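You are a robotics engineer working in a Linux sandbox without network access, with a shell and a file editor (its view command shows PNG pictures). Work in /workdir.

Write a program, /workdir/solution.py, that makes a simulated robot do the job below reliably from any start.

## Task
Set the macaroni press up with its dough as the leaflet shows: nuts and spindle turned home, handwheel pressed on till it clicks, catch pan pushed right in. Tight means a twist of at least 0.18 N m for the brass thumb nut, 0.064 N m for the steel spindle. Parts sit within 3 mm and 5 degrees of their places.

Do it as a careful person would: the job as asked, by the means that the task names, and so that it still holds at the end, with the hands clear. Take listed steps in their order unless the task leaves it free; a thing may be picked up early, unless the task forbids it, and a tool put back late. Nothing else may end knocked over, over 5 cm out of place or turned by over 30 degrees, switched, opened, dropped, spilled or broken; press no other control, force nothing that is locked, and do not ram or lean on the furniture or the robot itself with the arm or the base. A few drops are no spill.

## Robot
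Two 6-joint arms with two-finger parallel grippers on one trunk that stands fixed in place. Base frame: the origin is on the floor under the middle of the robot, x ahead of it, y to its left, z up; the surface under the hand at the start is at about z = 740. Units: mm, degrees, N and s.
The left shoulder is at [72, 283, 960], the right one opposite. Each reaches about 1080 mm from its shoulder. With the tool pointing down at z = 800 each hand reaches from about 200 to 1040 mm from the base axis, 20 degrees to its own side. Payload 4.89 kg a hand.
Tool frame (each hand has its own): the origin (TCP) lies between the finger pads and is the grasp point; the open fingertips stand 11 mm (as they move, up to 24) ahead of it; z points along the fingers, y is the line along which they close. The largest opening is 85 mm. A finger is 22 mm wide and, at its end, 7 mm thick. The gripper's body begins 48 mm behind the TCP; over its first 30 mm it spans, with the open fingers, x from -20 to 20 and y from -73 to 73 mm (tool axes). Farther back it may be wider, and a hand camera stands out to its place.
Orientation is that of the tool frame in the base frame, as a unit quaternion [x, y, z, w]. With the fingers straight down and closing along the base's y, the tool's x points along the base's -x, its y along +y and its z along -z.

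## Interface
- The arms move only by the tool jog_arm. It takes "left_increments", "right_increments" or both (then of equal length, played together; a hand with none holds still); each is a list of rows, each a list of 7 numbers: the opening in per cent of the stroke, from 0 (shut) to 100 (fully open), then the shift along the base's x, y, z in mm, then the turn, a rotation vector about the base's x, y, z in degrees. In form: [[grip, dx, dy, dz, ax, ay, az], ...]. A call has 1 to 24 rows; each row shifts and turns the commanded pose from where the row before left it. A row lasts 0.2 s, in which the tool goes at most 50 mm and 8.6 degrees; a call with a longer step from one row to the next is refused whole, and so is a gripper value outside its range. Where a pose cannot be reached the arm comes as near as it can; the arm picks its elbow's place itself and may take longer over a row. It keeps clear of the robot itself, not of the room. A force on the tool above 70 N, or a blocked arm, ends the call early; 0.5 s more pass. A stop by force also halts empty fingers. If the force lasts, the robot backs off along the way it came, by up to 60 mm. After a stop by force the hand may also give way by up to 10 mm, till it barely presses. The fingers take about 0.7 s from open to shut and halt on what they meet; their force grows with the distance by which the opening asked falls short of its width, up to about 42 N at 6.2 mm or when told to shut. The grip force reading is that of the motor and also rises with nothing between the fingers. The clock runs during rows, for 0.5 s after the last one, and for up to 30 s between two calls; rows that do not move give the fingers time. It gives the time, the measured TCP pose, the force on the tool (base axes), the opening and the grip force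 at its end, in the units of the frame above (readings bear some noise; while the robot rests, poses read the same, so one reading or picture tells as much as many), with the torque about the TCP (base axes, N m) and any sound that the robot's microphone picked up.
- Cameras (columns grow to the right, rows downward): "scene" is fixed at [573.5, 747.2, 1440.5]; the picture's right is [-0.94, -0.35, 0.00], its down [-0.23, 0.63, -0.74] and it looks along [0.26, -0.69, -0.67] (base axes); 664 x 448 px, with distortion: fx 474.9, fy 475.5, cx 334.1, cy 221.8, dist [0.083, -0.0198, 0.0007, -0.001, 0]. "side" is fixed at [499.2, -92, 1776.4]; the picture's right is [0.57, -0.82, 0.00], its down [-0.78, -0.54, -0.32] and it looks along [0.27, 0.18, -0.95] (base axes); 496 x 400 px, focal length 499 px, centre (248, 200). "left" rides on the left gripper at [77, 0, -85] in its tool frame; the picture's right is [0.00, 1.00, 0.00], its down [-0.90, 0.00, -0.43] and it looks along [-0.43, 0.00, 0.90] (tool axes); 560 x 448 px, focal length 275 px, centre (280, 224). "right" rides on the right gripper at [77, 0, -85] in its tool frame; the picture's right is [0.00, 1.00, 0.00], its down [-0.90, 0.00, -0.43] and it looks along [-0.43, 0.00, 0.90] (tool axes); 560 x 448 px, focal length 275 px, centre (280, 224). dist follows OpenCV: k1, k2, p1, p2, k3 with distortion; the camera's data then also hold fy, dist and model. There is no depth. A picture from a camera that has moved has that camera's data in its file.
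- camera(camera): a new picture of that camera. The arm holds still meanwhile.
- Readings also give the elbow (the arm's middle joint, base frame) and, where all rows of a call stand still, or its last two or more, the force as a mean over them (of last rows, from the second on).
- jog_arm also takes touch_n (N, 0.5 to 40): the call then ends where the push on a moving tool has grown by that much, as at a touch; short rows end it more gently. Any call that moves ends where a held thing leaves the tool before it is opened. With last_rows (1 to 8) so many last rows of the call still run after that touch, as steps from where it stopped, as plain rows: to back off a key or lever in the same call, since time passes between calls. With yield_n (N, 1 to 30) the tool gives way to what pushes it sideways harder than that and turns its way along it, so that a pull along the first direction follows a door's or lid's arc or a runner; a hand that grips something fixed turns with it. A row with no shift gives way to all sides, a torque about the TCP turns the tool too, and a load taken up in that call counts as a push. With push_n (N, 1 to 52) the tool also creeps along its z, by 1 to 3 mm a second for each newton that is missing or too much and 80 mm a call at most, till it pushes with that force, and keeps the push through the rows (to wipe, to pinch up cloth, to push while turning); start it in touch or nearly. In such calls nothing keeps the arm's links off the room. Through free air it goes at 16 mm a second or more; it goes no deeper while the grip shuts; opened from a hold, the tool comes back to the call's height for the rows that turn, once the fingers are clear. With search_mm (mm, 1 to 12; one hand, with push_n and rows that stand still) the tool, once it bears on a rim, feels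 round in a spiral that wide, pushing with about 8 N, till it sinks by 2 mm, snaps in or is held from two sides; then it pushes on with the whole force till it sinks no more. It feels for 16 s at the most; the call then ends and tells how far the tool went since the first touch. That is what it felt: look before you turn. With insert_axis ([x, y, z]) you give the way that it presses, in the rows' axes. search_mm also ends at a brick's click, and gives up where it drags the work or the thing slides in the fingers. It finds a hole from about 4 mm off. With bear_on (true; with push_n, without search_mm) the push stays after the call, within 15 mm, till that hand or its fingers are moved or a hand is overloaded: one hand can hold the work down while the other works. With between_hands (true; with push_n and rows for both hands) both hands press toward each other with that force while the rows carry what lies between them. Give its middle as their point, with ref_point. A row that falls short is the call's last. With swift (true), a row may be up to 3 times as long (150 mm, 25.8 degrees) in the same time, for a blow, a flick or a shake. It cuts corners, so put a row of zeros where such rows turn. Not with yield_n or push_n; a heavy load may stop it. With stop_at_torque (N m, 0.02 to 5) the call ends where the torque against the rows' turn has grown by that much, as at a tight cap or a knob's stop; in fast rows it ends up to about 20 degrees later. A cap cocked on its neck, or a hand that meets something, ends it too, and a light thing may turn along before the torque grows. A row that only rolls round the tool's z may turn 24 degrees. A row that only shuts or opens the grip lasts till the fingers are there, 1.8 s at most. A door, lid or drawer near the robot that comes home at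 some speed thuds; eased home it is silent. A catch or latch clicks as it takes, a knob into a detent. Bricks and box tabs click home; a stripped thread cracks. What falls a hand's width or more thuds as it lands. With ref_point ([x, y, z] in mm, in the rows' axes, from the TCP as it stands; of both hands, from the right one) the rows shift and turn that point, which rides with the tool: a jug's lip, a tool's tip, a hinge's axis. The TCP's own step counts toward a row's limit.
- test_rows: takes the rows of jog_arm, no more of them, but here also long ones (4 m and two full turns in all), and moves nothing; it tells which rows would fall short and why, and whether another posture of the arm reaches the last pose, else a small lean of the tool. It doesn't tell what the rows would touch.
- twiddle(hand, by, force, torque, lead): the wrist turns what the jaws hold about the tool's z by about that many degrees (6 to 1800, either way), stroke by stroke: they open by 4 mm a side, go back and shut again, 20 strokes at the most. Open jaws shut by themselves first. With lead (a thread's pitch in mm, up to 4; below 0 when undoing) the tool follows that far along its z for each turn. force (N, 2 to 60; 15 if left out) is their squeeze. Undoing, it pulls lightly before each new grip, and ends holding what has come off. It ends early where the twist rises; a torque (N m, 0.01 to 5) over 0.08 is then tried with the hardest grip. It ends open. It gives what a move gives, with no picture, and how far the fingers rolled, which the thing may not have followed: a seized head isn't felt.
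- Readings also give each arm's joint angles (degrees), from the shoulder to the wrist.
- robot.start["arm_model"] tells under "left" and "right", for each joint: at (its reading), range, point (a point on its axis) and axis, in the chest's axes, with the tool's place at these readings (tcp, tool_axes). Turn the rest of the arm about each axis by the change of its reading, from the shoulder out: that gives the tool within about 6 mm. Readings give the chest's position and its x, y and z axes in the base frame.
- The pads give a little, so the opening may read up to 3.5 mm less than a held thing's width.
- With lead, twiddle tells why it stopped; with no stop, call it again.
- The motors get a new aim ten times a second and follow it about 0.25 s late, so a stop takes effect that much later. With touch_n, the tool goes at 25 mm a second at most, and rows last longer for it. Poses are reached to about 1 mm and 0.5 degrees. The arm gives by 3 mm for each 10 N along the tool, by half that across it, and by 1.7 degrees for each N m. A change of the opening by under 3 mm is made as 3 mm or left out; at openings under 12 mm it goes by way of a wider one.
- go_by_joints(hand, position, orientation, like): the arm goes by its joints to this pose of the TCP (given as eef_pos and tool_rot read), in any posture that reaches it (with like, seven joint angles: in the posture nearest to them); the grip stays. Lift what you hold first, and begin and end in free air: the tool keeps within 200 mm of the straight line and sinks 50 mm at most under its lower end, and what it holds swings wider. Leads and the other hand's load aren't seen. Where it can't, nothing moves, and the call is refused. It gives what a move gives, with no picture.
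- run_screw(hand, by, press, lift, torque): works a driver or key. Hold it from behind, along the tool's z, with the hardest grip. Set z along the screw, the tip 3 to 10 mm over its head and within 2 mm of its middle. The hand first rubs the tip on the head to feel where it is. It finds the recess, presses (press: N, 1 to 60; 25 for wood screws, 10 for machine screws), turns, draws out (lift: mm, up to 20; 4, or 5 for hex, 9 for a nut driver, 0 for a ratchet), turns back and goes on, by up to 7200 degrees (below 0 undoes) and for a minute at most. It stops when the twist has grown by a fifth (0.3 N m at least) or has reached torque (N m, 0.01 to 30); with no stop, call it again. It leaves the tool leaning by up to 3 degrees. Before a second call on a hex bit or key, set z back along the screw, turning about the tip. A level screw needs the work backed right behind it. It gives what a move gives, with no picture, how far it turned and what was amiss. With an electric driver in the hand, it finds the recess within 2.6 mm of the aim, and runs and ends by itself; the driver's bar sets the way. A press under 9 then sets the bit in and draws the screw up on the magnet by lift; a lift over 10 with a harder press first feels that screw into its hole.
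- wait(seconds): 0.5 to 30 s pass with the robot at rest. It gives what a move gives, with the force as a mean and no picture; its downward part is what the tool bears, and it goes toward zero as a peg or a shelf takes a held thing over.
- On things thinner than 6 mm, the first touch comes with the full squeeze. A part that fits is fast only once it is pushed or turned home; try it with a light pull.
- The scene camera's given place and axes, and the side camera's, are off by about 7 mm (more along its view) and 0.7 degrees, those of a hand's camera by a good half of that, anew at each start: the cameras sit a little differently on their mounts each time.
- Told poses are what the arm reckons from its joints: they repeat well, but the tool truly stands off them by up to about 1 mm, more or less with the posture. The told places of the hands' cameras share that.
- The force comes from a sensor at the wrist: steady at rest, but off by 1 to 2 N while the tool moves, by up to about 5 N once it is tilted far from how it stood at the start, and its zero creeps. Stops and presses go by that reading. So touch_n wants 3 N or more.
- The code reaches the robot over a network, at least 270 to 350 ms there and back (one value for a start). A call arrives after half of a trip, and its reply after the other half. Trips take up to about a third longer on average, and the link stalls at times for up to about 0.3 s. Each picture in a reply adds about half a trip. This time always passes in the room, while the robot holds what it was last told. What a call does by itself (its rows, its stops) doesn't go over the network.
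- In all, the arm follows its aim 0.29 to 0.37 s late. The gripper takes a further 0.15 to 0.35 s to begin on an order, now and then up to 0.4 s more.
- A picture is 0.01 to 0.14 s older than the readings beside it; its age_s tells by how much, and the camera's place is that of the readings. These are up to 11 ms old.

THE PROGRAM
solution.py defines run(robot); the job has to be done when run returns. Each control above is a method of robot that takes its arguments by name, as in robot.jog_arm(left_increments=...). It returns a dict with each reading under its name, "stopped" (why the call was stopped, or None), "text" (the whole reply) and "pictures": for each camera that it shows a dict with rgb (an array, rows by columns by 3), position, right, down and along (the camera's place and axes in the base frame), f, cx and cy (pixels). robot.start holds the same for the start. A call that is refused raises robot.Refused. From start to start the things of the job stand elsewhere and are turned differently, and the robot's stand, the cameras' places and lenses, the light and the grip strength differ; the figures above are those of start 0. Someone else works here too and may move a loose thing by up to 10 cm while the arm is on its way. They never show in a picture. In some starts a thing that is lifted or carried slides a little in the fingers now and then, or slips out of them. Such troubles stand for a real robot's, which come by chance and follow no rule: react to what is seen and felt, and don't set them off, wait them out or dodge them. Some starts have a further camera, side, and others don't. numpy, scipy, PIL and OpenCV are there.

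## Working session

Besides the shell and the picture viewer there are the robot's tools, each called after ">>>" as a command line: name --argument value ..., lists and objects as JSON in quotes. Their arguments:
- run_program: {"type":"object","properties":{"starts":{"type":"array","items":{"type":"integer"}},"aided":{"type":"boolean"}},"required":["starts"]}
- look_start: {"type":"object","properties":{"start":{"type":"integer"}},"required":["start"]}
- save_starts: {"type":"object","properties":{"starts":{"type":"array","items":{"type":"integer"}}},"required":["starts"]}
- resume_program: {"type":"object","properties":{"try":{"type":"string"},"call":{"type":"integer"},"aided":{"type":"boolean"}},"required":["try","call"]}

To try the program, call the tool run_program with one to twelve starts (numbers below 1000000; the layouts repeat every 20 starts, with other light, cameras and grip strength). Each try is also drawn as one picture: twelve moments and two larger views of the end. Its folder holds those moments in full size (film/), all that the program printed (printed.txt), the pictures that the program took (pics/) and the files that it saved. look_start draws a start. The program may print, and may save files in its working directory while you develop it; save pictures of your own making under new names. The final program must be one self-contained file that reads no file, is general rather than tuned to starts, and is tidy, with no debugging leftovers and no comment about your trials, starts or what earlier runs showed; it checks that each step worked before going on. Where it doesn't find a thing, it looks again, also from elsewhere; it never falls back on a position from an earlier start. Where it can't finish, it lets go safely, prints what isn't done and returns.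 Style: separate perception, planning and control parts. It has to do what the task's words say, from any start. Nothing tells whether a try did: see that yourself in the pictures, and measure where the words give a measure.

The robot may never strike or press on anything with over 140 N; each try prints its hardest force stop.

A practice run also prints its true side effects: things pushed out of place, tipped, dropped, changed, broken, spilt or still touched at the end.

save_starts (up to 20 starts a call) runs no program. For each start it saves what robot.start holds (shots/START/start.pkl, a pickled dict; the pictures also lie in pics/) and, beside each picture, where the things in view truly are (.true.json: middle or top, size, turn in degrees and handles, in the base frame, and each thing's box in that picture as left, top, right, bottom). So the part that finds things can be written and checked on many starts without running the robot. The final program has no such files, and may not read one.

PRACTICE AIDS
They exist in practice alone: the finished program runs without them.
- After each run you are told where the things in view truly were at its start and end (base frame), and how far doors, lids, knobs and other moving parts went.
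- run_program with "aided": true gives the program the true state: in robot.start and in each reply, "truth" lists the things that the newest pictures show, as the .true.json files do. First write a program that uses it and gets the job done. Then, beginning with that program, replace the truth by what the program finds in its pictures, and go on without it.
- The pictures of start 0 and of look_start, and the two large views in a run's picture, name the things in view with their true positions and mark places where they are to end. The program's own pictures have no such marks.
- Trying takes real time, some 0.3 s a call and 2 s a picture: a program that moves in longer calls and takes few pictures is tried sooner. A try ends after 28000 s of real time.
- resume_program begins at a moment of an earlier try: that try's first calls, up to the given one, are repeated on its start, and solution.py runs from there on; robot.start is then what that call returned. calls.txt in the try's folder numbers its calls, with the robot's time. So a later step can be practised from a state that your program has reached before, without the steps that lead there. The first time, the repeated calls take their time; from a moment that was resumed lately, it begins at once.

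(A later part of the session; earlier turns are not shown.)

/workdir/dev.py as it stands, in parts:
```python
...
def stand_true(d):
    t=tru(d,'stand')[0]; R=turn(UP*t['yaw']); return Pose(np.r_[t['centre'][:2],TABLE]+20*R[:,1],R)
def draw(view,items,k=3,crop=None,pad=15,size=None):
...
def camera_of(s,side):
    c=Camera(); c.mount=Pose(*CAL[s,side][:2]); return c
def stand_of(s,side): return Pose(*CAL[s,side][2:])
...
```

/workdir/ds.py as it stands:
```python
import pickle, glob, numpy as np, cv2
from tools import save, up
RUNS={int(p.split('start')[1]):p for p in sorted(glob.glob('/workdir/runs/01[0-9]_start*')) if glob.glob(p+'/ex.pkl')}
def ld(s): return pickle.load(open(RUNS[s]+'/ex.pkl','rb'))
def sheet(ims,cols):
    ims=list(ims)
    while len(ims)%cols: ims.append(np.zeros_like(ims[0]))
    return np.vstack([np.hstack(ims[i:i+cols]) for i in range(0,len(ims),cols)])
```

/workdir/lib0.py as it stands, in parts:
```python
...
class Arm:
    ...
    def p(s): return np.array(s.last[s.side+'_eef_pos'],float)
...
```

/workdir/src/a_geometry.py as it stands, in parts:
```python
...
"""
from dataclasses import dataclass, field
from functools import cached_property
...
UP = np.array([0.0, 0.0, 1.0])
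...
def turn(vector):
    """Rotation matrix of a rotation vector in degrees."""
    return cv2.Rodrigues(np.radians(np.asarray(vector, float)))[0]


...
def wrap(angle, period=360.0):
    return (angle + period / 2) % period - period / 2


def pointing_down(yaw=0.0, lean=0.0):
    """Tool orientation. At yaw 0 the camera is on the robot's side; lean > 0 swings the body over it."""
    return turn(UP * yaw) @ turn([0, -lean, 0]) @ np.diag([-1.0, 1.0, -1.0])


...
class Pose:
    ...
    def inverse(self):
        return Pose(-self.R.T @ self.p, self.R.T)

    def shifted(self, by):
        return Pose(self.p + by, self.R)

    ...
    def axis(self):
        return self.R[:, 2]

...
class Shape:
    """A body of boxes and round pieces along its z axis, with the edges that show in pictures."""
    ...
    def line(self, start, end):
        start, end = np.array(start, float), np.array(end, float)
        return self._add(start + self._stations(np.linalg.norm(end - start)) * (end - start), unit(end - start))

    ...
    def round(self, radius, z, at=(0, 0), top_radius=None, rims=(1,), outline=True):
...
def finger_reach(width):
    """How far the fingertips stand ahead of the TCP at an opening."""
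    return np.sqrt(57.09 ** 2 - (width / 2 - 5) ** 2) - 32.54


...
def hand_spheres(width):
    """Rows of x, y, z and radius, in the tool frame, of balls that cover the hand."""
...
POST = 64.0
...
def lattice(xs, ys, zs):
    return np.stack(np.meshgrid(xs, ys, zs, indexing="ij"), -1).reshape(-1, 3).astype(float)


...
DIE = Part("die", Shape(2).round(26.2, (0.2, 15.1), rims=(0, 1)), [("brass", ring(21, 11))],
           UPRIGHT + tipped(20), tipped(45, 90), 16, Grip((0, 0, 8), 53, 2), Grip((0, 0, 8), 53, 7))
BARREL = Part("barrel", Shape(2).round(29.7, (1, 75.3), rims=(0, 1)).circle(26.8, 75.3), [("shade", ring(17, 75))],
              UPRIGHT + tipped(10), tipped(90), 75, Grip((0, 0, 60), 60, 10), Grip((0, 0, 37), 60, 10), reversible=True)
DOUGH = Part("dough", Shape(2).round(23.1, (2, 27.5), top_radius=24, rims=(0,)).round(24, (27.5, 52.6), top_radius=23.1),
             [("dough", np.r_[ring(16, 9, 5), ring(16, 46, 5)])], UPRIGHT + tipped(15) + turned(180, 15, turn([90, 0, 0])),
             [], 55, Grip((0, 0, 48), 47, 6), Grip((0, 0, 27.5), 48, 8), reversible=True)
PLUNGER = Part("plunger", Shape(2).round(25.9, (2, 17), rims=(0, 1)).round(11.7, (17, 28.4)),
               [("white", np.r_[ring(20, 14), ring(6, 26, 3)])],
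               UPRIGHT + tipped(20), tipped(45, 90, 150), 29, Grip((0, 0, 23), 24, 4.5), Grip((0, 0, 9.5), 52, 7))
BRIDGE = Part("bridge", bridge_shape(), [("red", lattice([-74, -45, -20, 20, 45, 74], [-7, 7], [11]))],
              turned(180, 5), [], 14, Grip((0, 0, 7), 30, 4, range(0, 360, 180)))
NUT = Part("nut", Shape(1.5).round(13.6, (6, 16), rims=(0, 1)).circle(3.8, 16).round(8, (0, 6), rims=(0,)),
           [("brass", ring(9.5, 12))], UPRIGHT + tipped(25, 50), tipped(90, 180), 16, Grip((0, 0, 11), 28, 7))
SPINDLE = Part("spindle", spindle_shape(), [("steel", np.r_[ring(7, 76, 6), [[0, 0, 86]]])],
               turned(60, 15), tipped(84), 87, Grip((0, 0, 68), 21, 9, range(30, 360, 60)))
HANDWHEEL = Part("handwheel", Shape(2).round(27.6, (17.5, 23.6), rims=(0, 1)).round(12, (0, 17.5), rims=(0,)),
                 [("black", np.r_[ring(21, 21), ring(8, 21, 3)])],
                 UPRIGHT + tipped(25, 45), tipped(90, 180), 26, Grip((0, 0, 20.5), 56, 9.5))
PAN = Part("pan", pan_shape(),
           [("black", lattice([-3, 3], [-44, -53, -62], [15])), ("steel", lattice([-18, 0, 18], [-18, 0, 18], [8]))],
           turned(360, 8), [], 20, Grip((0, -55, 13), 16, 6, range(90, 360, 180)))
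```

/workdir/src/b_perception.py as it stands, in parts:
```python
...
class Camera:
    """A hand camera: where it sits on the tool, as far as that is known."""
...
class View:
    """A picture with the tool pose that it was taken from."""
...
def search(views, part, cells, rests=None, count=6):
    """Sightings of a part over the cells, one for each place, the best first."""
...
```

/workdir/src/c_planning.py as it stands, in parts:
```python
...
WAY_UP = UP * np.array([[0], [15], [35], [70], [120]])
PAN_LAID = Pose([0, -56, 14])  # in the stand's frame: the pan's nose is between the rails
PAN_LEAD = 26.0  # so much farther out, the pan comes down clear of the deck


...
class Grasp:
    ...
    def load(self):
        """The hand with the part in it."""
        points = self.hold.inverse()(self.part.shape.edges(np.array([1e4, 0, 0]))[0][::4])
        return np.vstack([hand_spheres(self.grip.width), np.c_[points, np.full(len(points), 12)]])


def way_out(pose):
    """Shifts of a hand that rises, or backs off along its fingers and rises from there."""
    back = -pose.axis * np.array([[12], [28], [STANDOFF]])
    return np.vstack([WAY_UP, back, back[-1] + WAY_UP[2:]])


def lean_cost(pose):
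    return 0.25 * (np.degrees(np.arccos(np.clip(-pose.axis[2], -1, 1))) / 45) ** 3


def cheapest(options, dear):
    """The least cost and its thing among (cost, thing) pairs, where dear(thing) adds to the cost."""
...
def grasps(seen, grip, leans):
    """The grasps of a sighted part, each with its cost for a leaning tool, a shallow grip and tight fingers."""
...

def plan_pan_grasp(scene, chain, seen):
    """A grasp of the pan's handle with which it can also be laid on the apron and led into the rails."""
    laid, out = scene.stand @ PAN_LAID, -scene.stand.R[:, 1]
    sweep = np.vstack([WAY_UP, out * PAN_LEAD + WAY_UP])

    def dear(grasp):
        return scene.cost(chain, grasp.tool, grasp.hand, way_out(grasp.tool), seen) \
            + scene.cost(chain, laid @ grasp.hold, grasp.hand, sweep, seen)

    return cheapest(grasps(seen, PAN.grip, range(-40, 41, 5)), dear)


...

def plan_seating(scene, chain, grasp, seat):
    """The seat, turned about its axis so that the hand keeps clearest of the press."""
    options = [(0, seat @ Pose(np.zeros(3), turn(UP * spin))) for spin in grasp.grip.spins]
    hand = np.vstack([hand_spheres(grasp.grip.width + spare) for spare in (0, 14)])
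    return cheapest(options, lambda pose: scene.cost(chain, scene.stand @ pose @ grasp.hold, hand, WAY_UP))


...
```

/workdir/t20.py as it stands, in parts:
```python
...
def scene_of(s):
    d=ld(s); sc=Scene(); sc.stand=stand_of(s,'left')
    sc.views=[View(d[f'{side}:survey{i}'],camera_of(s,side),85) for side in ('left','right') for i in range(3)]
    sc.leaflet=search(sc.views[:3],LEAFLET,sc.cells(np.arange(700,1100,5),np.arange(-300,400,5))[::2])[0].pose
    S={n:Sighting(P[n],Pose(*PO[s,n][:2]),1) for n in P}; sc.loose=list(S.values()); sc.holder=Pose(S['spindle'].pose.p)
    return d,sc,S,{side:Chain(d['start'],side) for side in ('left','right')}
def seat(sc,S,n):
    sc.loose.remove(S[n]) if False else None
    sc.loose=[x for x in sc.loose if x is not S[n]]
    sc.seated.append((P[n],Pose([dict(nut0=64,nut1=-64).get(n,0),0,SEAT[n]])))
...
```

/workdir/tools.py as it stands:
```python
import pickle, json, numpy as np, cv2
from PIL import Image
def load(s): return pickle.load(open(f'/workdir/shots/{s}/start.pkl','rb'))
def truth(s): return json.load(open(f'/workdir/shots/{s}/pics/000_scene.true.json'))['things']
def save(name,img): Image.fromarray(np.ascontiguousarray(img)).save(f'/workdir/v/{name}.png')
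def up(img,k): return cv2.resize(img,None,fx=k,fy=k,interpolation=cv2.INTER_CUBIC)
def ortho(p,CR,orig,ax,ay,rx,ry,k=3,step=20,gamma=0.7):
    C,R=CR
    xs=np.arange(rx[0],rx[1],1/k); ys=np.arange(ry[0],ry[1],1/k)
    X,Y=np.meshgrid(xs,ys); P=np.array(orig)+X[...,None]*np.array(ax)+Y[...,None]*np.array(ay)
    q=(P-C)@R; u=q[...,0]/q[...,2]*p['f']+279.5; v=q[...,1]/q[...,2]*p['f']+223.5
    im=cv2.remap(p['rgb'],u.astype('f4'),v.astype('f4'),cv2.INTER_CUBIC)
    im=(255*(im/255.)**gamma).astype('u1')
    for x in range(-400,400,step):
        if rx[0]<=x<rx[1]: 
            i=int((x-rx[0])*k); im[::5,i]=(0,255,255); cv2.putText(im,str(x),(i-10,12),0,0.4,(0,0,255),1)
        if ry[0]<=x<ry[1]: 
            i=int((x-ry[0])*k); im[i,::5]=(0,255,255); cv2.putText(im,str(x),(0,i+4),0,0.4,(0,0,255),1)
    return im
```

>>> run_program --starts '[8]' --aided true

```text
start 8: the program ran to its end; ended at 28 s after 15 calls; force stops 0; side effects: none; picture: runs/012_start8/film.png
truly, at the start (base frame, mm): red press stand middle [702.0, 19.0, 837.0], turned 95.0 degrees; brass macaroni die middle [561.0, 186.0, 757.0], turned 73.0 degrees; steel barrel middle [740.0, 199.0, 786.0], turned 77.0 degrees; pasta dough middle [526.0, 294.0, 776.0], turned -47.0 degrees; white plunger middle [664.0, 183.0, 763.0], turned -87.0 degrees; red press bridge middle [550.0, -210.0, 756.0], turned -90.0 degrees; steel catch pan middle [680.0, 360.0, 759.0], turned 173.0 degrees; brass thumb nut middle [630.0, -132.0, 757.0], turned -10.0 degrees; brass thumb nut middle [631.0, -338.0, 748.0], turned 57.0 degrees; steel spindle middle [720.0, -265.0, 792.0], turned -90.0 degrees; black handwheel middle [704.0, -195.0, 762.0], turned 29.0 degrees; dough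 board middle [640.0, 260.0, 744.0], turned -90.0 degrees; fittings board middle [640.0, -210.0, 759.0], turned -90.0 degrees; press leaflet middle [910.0, 238.0, 873.0], turned -91.0 degrees; blue t-shirt middle [648.0, 604.0, 784.0], its own corners (two of the hem, then the upper outer ends) [[759.0, 608.0, 743.0], [645.0, 605.0, 741.0], [748.0, 675.0, 741.0], [723.0, 545.0, 741.0]], the middle of its top edge [525.0, 636.0, 743.0], 12% lying open
truly, at the end (base frame, mm): red press stand middle [702.0, 19.0, 837.0], turned 95.0 degrees; brass macaroni die middle [561.0, 186.0, 757.0], turned 73.0 degrees; steel barrel middle [740.0, 199.0, 786.0], turned 77.0 degrees; pasta dough middle [526.0, 294.0, 776.0], turned -47.0 degrees; white plunger middle [664.0, 183.0, 763.0], turned -87.0 degrees; red press bridge middle [550.0, -210.0, 756.0], turned -90.0 degrees; steel catch pan middle [680.0, 360.0, 759.0], turned 173.0 degrees; brass thumb nut middle [630.0, -132.0, 757.0], turned -10.0 degrees; brass thumb nut middle [631.0, -338.0, 748.0], turned 57.0 degrees; steel spindle middle [720.0, -265.0, 792.0], turned -90.0 degrees; black handwheel middle [704.0, -195.0, 762.0], turned 29.0 degrees; fittings board middle [640.0, -210.0, 759.0], turned -90.0 degrees; dough board middle [640.0, 260.0, 744.0], turned -90.0 degrees; blue t-shirt middle [648.0, 604.0, 784.0], its own corners (two of the hem, then the upper outer ends) [[759.0, 608.0, 743.0], [645.0, 605.0, 741.0], [748.0, 675.0, 741.0], [723.0, 545.0, 741.0]], the middle of its top edge [525.0, 636.0, 743.0], 12% lying open; press leaflet middle [910.0, 238.0, 873.0], turned -91.0 degrees
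leaf      t=13.2 p=[839.6  49.9 835.9] F=[-0.7  0.9  0.1] M=[-0.1, -0.04, -0.01] w=0.0 ff=31.2 j6=22.7 {'stopped': "stopped in row 14 (right hand): the force on the tool changed by as much as was asked; the commanded pose now lies on the row's line, as far along as the tool got"}
[([910.0, 238.0, 873.0], -91.0, 0)]
```

```bash
cd /workdir && python - <<'EOF'
from dev import *
d=pickle.load(open('runs/012_start8/ex.pkl','rb'))
R=turn(UP*95.1); st=Pose([682.03,17.2,740],R); ims=[]
for k in ('low0','low1'):
    v=View(d[k],Camera(),85); p,s=fit([v],STAND.shape,st,six(4,1),(10,8,6,4,3,2,1.5)); print(p.p,s)
    sh=Shape(4)
    for x in (-37,37): sh.line((x,-36,14),(x,40,14))
    sh.line((-40,40,14),(40,40,14))
    im=draw(v,[(sh,p)],2,size=700); ims.append((255*(im/255)**0.6).astype(np.uint8))
save('a',sheet(ims,2))
EOF
```

```text
[678.02  19.48 739.23] 0.7168489529092427
[678.01  19.73 739.93] 0.7507526256361724
```

View /workdir/v/a.png

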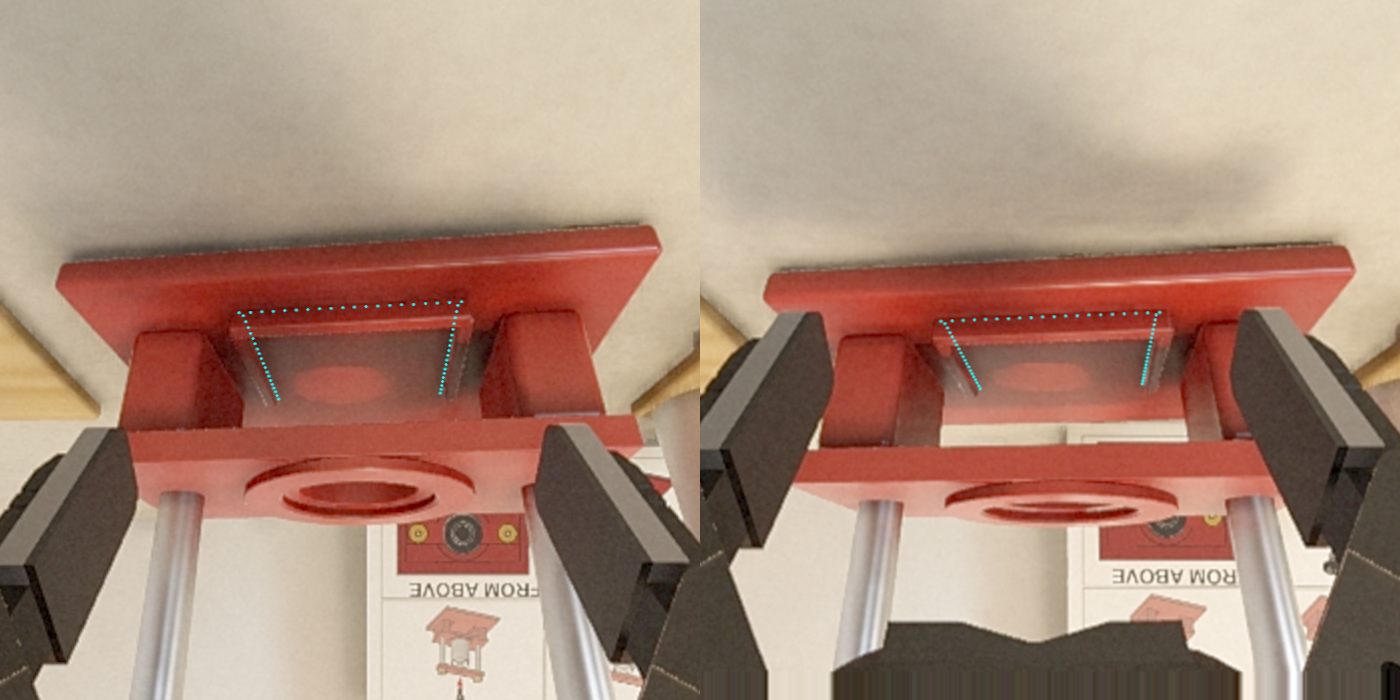

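```bash
cd /workdir && python - <<'EOF'
c=open('src/c_planning.py').read()
old=c[c.index("def plan_pan_grasp("):c.index("def plan_seating(")]
new='''def plan_pan_entry(scene, chain, grasp, but=None):
    """Where the held pan comes down before the deck: straight, or with its handle swung aside."""
    handle = np.vstack([grasp.hand, [*grasp.hold.inverse()([0, -64, 13]), 9]])
    options = []
    for yaw in (0, -12, 12, -24, 24):
        R = turn(UP * yaw)
        options.append((abs(yaw) / 200, Pose([0, -47 - 35 * abs(R[1, 0]), PAN_LAID.p[2] + PAN_LIFT] - R[:, 1] * 35, R)))
    return cheapest(options, lambda entry: scene.cost(chain, scene.stand @ entry @ grasp.hold, handle, WAY_UP, but))


def plan_pan_grasp(scene, chain, seen):
    """A grasp of the pan's handle with which it can also be laid between the rails."""
    def dear(grasp):
        cost = scene.cost(chain, grasp.tool, grasp.hand, way_out(grasp.tool), seen)
        cost += scene.cost(chain, scene.stand @ PAN_LAID @ grasp.hold, grasp.hand, WAY_UP, seen)
        return cost + plan_pan_entry(scene, chain, grasp, seen)[0] if cost < 5 else cost + 5

    return cheapest(grasps(seen, PAN.grip, range(-40, 41, 5)), dear)


def plan_pan_turn(scene, chain, seen):
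    """After how many parts the pan is laid ready: after all, unless the press would then bar the arm's way."""
    costs = {}
    for count in (len(SEATS), 7, 1):
        later = copy(scene)
        later.seated = SEATS[:count]
        later.loose = [other for other in scene.loose if other.part not in dict(later.seated)]
        costs[count] = plan_pan_grasp(later, chain, seen)[0]
        if costs[count] < 0.6:
            break
    return min(costs, key=costs.get)


def plan_pan_push(scene, chain, way):
    """The pose in which shut fingers end when they have pushed the pan's handle in by a given way."""
    options, out = [], -scene.stand.R[:, 1]
    for spin, sideways, outward, aside in product(range(0, 360, 90), range(-40, 41, 10), range(0, 41, 10), (0, -9, 9)):
        R = turn([outward, 0, 0]) @ turn([0, sideways, 0]) @ pointing_down(spin)
        x, y, z = (lattice([-11, 11], [-8, 8], [finger_reach(0)]) @ R.T).T
        tool = scene.stand @ Pose([aside - x.mean(), -70 - y.max(), 19 - z.min()], R)
        options.append((lean_cost(tool) + abs(aside) / 40, tool))
    sweep = np.vstack([out * np.arange(0, way, 20)[:, None], out * way + WAY_UP, out * 15 + WAY_UP])
    return cheapest(options, lambda tool: scene.cost(chain, tool, hand_spheres(0), sweep))


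'''
c=c.replace(old,new).replace("PAN_LEAD = 26.0  # so much farther out, the pan comes down clear of the deck\n","PAN_LIFT = 11.0  # it is carried there over the rails and under the deck\n")
c=c.replace("PAN_LAID = Pose([0, -56, 14])","PAN_LAID = Pose([0, -52, 14])")
open('src/c_planning.py','w').write(c)
a=open('src/a_geometry.py').read()
a=a.replace("from dataclasses import","from copy import copy\nfrom dataclasses import")
a+='''
# The parts that are put in from above, in the leaflet's order, with their places in the stand's frame.
SEATS = [(part, Pose([x, 0, z])) for part, x, z in (
    (DIE, 0, 66), (BARREL, 0, 70), (DOUGH, 0, 82), (PLUNGER, 0, 137), (BRIDGE, 0, 168),
    (NUT, POST, 182), (NUT, -POST, 182), (SPINDLE, 0, 166.5), (HANDWHEEL, 0, 242))]
PAN_HOME = Pose([0, 0, 14])
'''
open('src/a_geometry.py','w').write(a)
EOF
cat > t25.py <<'EOF'
from t20 import *
for s in RUNS:
    d,sc,S,C=scene_of(s); line=f'{s%20:2d} '
    t=time.time(); k=plan_pan_turn(sc,C['left'],S['pan']); line+=f'turn {k} ({time.time()-t:.0f}s)'
    for n in list(P)[:k]: seat(sc,S,n)
    c,g=plan_pan_grasp(sc,C['left'],S['pan']); e=plan_pan_entry(sc,C['left'],g,S['pan'])
    line+=f' LAY {c:.2f} lean {g.lean} spin {g.hold.yaw:.0f} tipz {g.hold([0,0,finger_reach(16)])[2]:.1f} entry {e[0]:.2f} {e[1].yaw:.0f}'
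    for n in list(P)[k:-1]: seat(sc,S,n)
    sc.loose=[]
    for side in C:
        t=time.time();c,p=plan_pan_push(sc,C[side],60); q=sc.stand.inverse()@p; line+=f' | PUSH {side[0]} {c:.2f} {q.axis.round(2)} cam {q.R[:,0].round(1)} x{q([0,0,24])[0]:.0f} ({time.time()-t:.0f}s)'
    print(line)
EOF
python t25.py
```

```text
 0 turn 9 (0s) LAY 0.10 lean 15 spin -90 tipz 7.2 entry 0.01 0 | PUSH l 0.13 [ 0.17  0.34 -0.93] cam [-0.  -0.9 -0.3] x-0 (1s) | PUSH r 0.13 [-0.17  0.34 -0.93] cam [-0.  -0.9 -0.3] x0 (1s)
 1 turn 7 (3s) LAY 0.27 lean -25 spin 90 tipz 7.6 entry 0.02 0 | PUSH l 0.60 [ 0.64  0.13 -0.75] cam [-0.8  0.1 -0.6] x-0 (2s) | PUSH r 0.17 [-0.17  0.34 -0.93] cam [-0.  -0.9 -0.3] x0 (1s)
 3 turn 7 (3s) LAY 0.52 lean 5 spin -90 tipz 7.0 entry 0.12 0 | PUSH l 1.87 [-0.5   0.   -0.87] cam [ 0. -1.  0.] x9 (2s) | PUSH r 0.16 [ 0.17  0.34 -0.93] cam [-1.   0.1 -0.2] x-0 (1s)
 4 turn 9 (1s) LAY 0.33 lean 5 spin -90 tipz 7.0 entry 0.01 0 | PUSH l 0.13 [-0.17  0.34 -0.93] cam [-0.  -0.9 -0.3] x0 (1s) | PUSH r 0.14 [-0.17  0.34 -0.93] cam [-0.  -0.9 -0.3] x0 (1s)
 5 turn 9 (1s) LAY 0.17 lean 15 spin -90 tipz 7.2 entry 0.03 0 | PUSH l 0.16 [-0.17  0.34 -0.93] cam [-0.  -0.9 -0.3] x0 (0s) | PUSH r 0.86 [-0.34  0.6  -0.72] cam [0.  0.8 0.6] x0 (2s)
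 6 turn 9 (0s) LAY 0.12 lean 20 spin -90 tipz 7.4 entry 0.02 0 | PUSH l 0.15 [ 0.17  0.34 -0.93] cam [-0.  -0.9 -0.3] x-0 (1s) | PUSH r 0.47 [-0.64  0.13 -0.75] cam [ 0.8  0.1 -0.6] x0 (3s)
 7 turn 9 (1s) LAY 0.31 lean 25 spin -90 tipz 7.6 entry 0.01 0 | PUSH l 0.20 [ 0.34  0.32 -0.88] cam [-0.  -0.9 -0.3] x-0 (1s) | PUSH r 0.27 [-0.5   0.3  -0.81] cam [ 0.9  0.2 -0.5] x0 (1s)
 8 turn 1 (8s) LAY 0.60 lean 5 spin 90 tipz 7.0 entry 0.39 -24 | PUSH l 2.32 [ 0.34  0.16 -0.93] cam [-0.  -1.  -0.2] x-9 (2s) | PUSH r 0.79 [ 0.64  0.38 -0.66] cam [0.  0.9 0.5] x-9 (2s)
 9 turn 9 (0s) LAY 0.10 lean 15 spin -90 tipz 7.2 entry 0.00 0 | PUSH l 0.13 [ 0.17  0.34 -0.93] cam [-0.  -0.9 -0.3] x-0 (1s) | PUSH r 0.13 [-0.17  0.34 -0.93] cam [-0.  -0.9 -0.3] x0 (1s)
10 turn 9 (1s) LAY 0.20 lean -25 spin 90 tipz 7.6 entry 0.04 0 | PUSH l 0.15 [ 0.17  0.34 -0.93] cam [-0.  -0.9 -0.3] x-0 (1s) | PUSH r 0.50 [-0.64  0.13 -0.75] cam [ 0.8  0.1 -0.6] x0 (2s)
11 turn 9 (0s) LAY 0.14 lean 15 spin -90 tipz 7.2 entry 0.03 0 | PUSH l 0.15 [-0.17  0.34 -0.93] cam [-0.  -0.9 -0.3] x0 (0s) | PUSH r 0.92 [-0.34  0.6  -0.72] cam [0.  0.8 0.6] x0 (2s)Traceback (most recent call last):
  File "/workdir/t25.py", line 3, in <module>
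    d,sc,S,C=scene_of(s); line=f'{s%20:2d} '
             ~~~~~~~~^^^
  File "/workdir/t20.py", line 7, in scene_of
    d=ld(s); sc=Scene(); sc.stand=stand_of(s,'left')
                                  ~~~~~~~~^^^^^^^^^^
  File "/workdir/dev.py", line 21, in stand_of
    def stand_of(s,side): return Pose(*CAL[s,side][2:])
                                       ~~~^^^^^^^^
KeyError: (8, 'left')
```

```bash
cd /workdir && sed -i 's/01\[0-9\]_start/01[01]_start/' ds.py && cat > t27.py <<'EOF'
from dev import *
import time
for s in RUNS:
    d=ld(s); T=stand_true(d); line=f'{s:2d}'
    for side in ('left','right'):
        for keys in (['stand1'],['survey2'],['stand1','survey2']):
            V=[View(d[f'{side}:{k}'],Camera(),85) for k in keys]; t=time.time()
            r=search(V,STAND,lattice(np.arange(450,900,6),np.arange(-260,260,6),[740]))
            line+=f' | {r[0].score:.2f}/{r[1].score if len(r)>1 else 0:.2f} e{np.linalg.norm(r[0].pose.p-T.p):.0f} a{wrap(r[0].pose.yaw-T.yaw):.0f}' if r else ' | none'
    print(line,'%.1fs'%(time.time()-t))
E=[]
for s in RUNS:
    d=ld(s)
    for side in ('left','right'):
        st=stand_of(s,side)
        for k in ('stand0','stand1','stand2'):
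            v=View(d[f'{side}:{k}'],camera_of(s,side),85)
            p,sup=fit([v],STAND.shape,st.shifted(np.random.uniform(-1.5,1.5,3)*[1,1,.3]),six([2,2,0.5],[0.02,0.02,1]),(4,3,2,1.5,1.5)); E.append([*(p.p-st.p),wrap(p.yaw-st.yaw),sup])
E=np.array(E); print(np.sqrt((E**2).mean(0)),np.abs(E).max(0),E[:,4].min())
EOF
python t27.py
cat > t28.py <<'EOF'
from dev import *
P=dict(die=DIE,barrel=BARREL,dough=DOUGH,plunger=PLUNGER,bridge=BRIDGE,nut=NUT,spindle=SPINDLE,handwheel=HANDWHEEL,pan=PAN)
ims=[]
for run in ('006_start13','007_start13','009_start2'):
    d=pickle.load(open(f'runs/{run}/ex.pkl','rb')); print(run,list(d))
    for k,pic in d.items():
        n,_,st=k.partition('_')
        if n in P and st in ('held','near') :
            v=View(pic,Camera(),pic['w']); ims.append(cv2.resize(v.rgb[120:448,130:430],None,fx=0.9,fy=0.9))
save('a',sheet(ims,5))
EOF
python t28.py
```

```text
 0 | 0.56/0.23 e8 a-0 | 0.67/0.28 e5 a-0 | 0.57/0.22 e6 a-0 | 0.72/0.22 e8 a0 | 0.70/0.28 e8 a0 | 0.64/0.26 e8 a1 0.8s
 1 | 0.74/0.28 e1 a-0 | 0.69/0.27 e1 a0 | 0.74/0.27 e1 a-0 | 0.57/0.25 e2 a0 | 0.58/0.30 e5 a-0 | 0.52/0.23 e4 a0 1.0s
23 | 0.68/0.29 e5 a-0 | 0.62/0.24 e5 a-0 | 0.65/0.27 e5 a-0 | 0.52/0.25 e3 a0 | 0.54/0.19 e2 a0 | 0.56/0.23 e3 a0 0.9s
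24 | 0.56/0.24 e1 a-0 | 0.75/0.35 e3 a0 | 0.65/0.28 e2 a-0 | 0.58/0.24 e1 a0 | 0.69/0.35 e1 a0 | 0.64/0.27 e1 a0 0.9s
25 | 0.69/0.31 e3 a0 | 0.80/0.34 e2 a-0 | 0.67/0.26 e3 a0 | 0.58/0.24 e1 a-0 | 0.53/0.22 e1 a-0 | 0.57/0.21 e2 a-0 0.9s
26 | 0.71/0.22 e5 a-0 | 0.76/0.00 e3 a-0 | 0.50/0.00 e3 a0 | 0.69/0.22 e4 a1 | 0.69/0.23 e6 a0 | 0.64/0.28 e5 a1 0.9s
27 | 0.51/0.23 e4 a-0 | 0.68/0.16 e6 a-1 | 0.60/0.22 e5 a-0 | 0.56/0.25 e4 a-0 | 0.63/0.29 e5 a-1 | 0.60/0.27 e5 a-0 1.0s
28 | 0.66/0.26 e6 a-0 | 0.71/0.35 e7 a0 | 0.66/0.28 e6 a0 | 0.79/0.35 e7 a1 | 0.78/0.37 e8 a1 | 0.71/0.33 e8 a1 1.0s
29 | 0.62/0.26 e1 a0 | 0.67/0.31 e0 a0 | 0.64/0.28 e1 a0 | 0.60/0.25 e1 a0 | 0.73/0.29 e1 a0 | 0.66/0.28 e1 a0 1.1s
30 | 0.72/0.24 e2 a0 | 0.76/0.30 e3 a0 | 0.75/0.31 e3 a0 | 0.59/0.27 e5 a0 | 0.55/0.16 e8 a-0 | 0.54/0.24 e5 a0 0.9s
31 | 0.72/0.29 e1 a-0 | 0.75/0.25 e3 a-1 | 0.72/0.28 e2 a-0 | 0.76/0.30 e4 a-1 | 0.64/0.22 e3 a-1 | 0.69/0.24 e3 a-1 0.9s
[0.08 0.07 0.15 0.04 0.75] [0.26 0.24 0.46 0.1  0.83] 0.6026574692091282
006_start13 ['die_pre', 'die_held', 'die_over', 'die_near', 'die_in', 'die_done', 'barrel_pre', 'barrel_held', 'barrel_over', 'barrel_near', 'barrel_in', 'barrel_done']
007_start13 ['dough_pre', 'dough_held', 'dough_over', 'dough_near', 'dough_in', 'dough_done', 'plunger_pre', 'plunger_held', 'plunger_over', 'plunger_near', 'plunger_in', 'plunger_done', 'bridge_pre', 'bridge_held', 'bridge_over', 'bridge_near', 'bridge_in', 'bridge_done', 'nut_pre', 'nut_held', 'nut_over', 'nut_near', 'nut_in', 'tw0', 'tw1', 'tw2']
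009_start2 ['pan_pre', 'pan_held', 'pan_near', 'pan_in', 'pan_done', 'bridge_pre', 'bridge_held', 'bridge_over', 'bridge_near', 'bridge_in', 'bridge_done', 'spindle_pre', 'spindle_held', 'spindle_over', 'spindle_near', 'spindle_in', 'spindle_done', 'handwheel_pre', 'handwheel_held', 'handwheel_over', 'handwheel_near', 'handwheel_in', 'handwheel_done']
```

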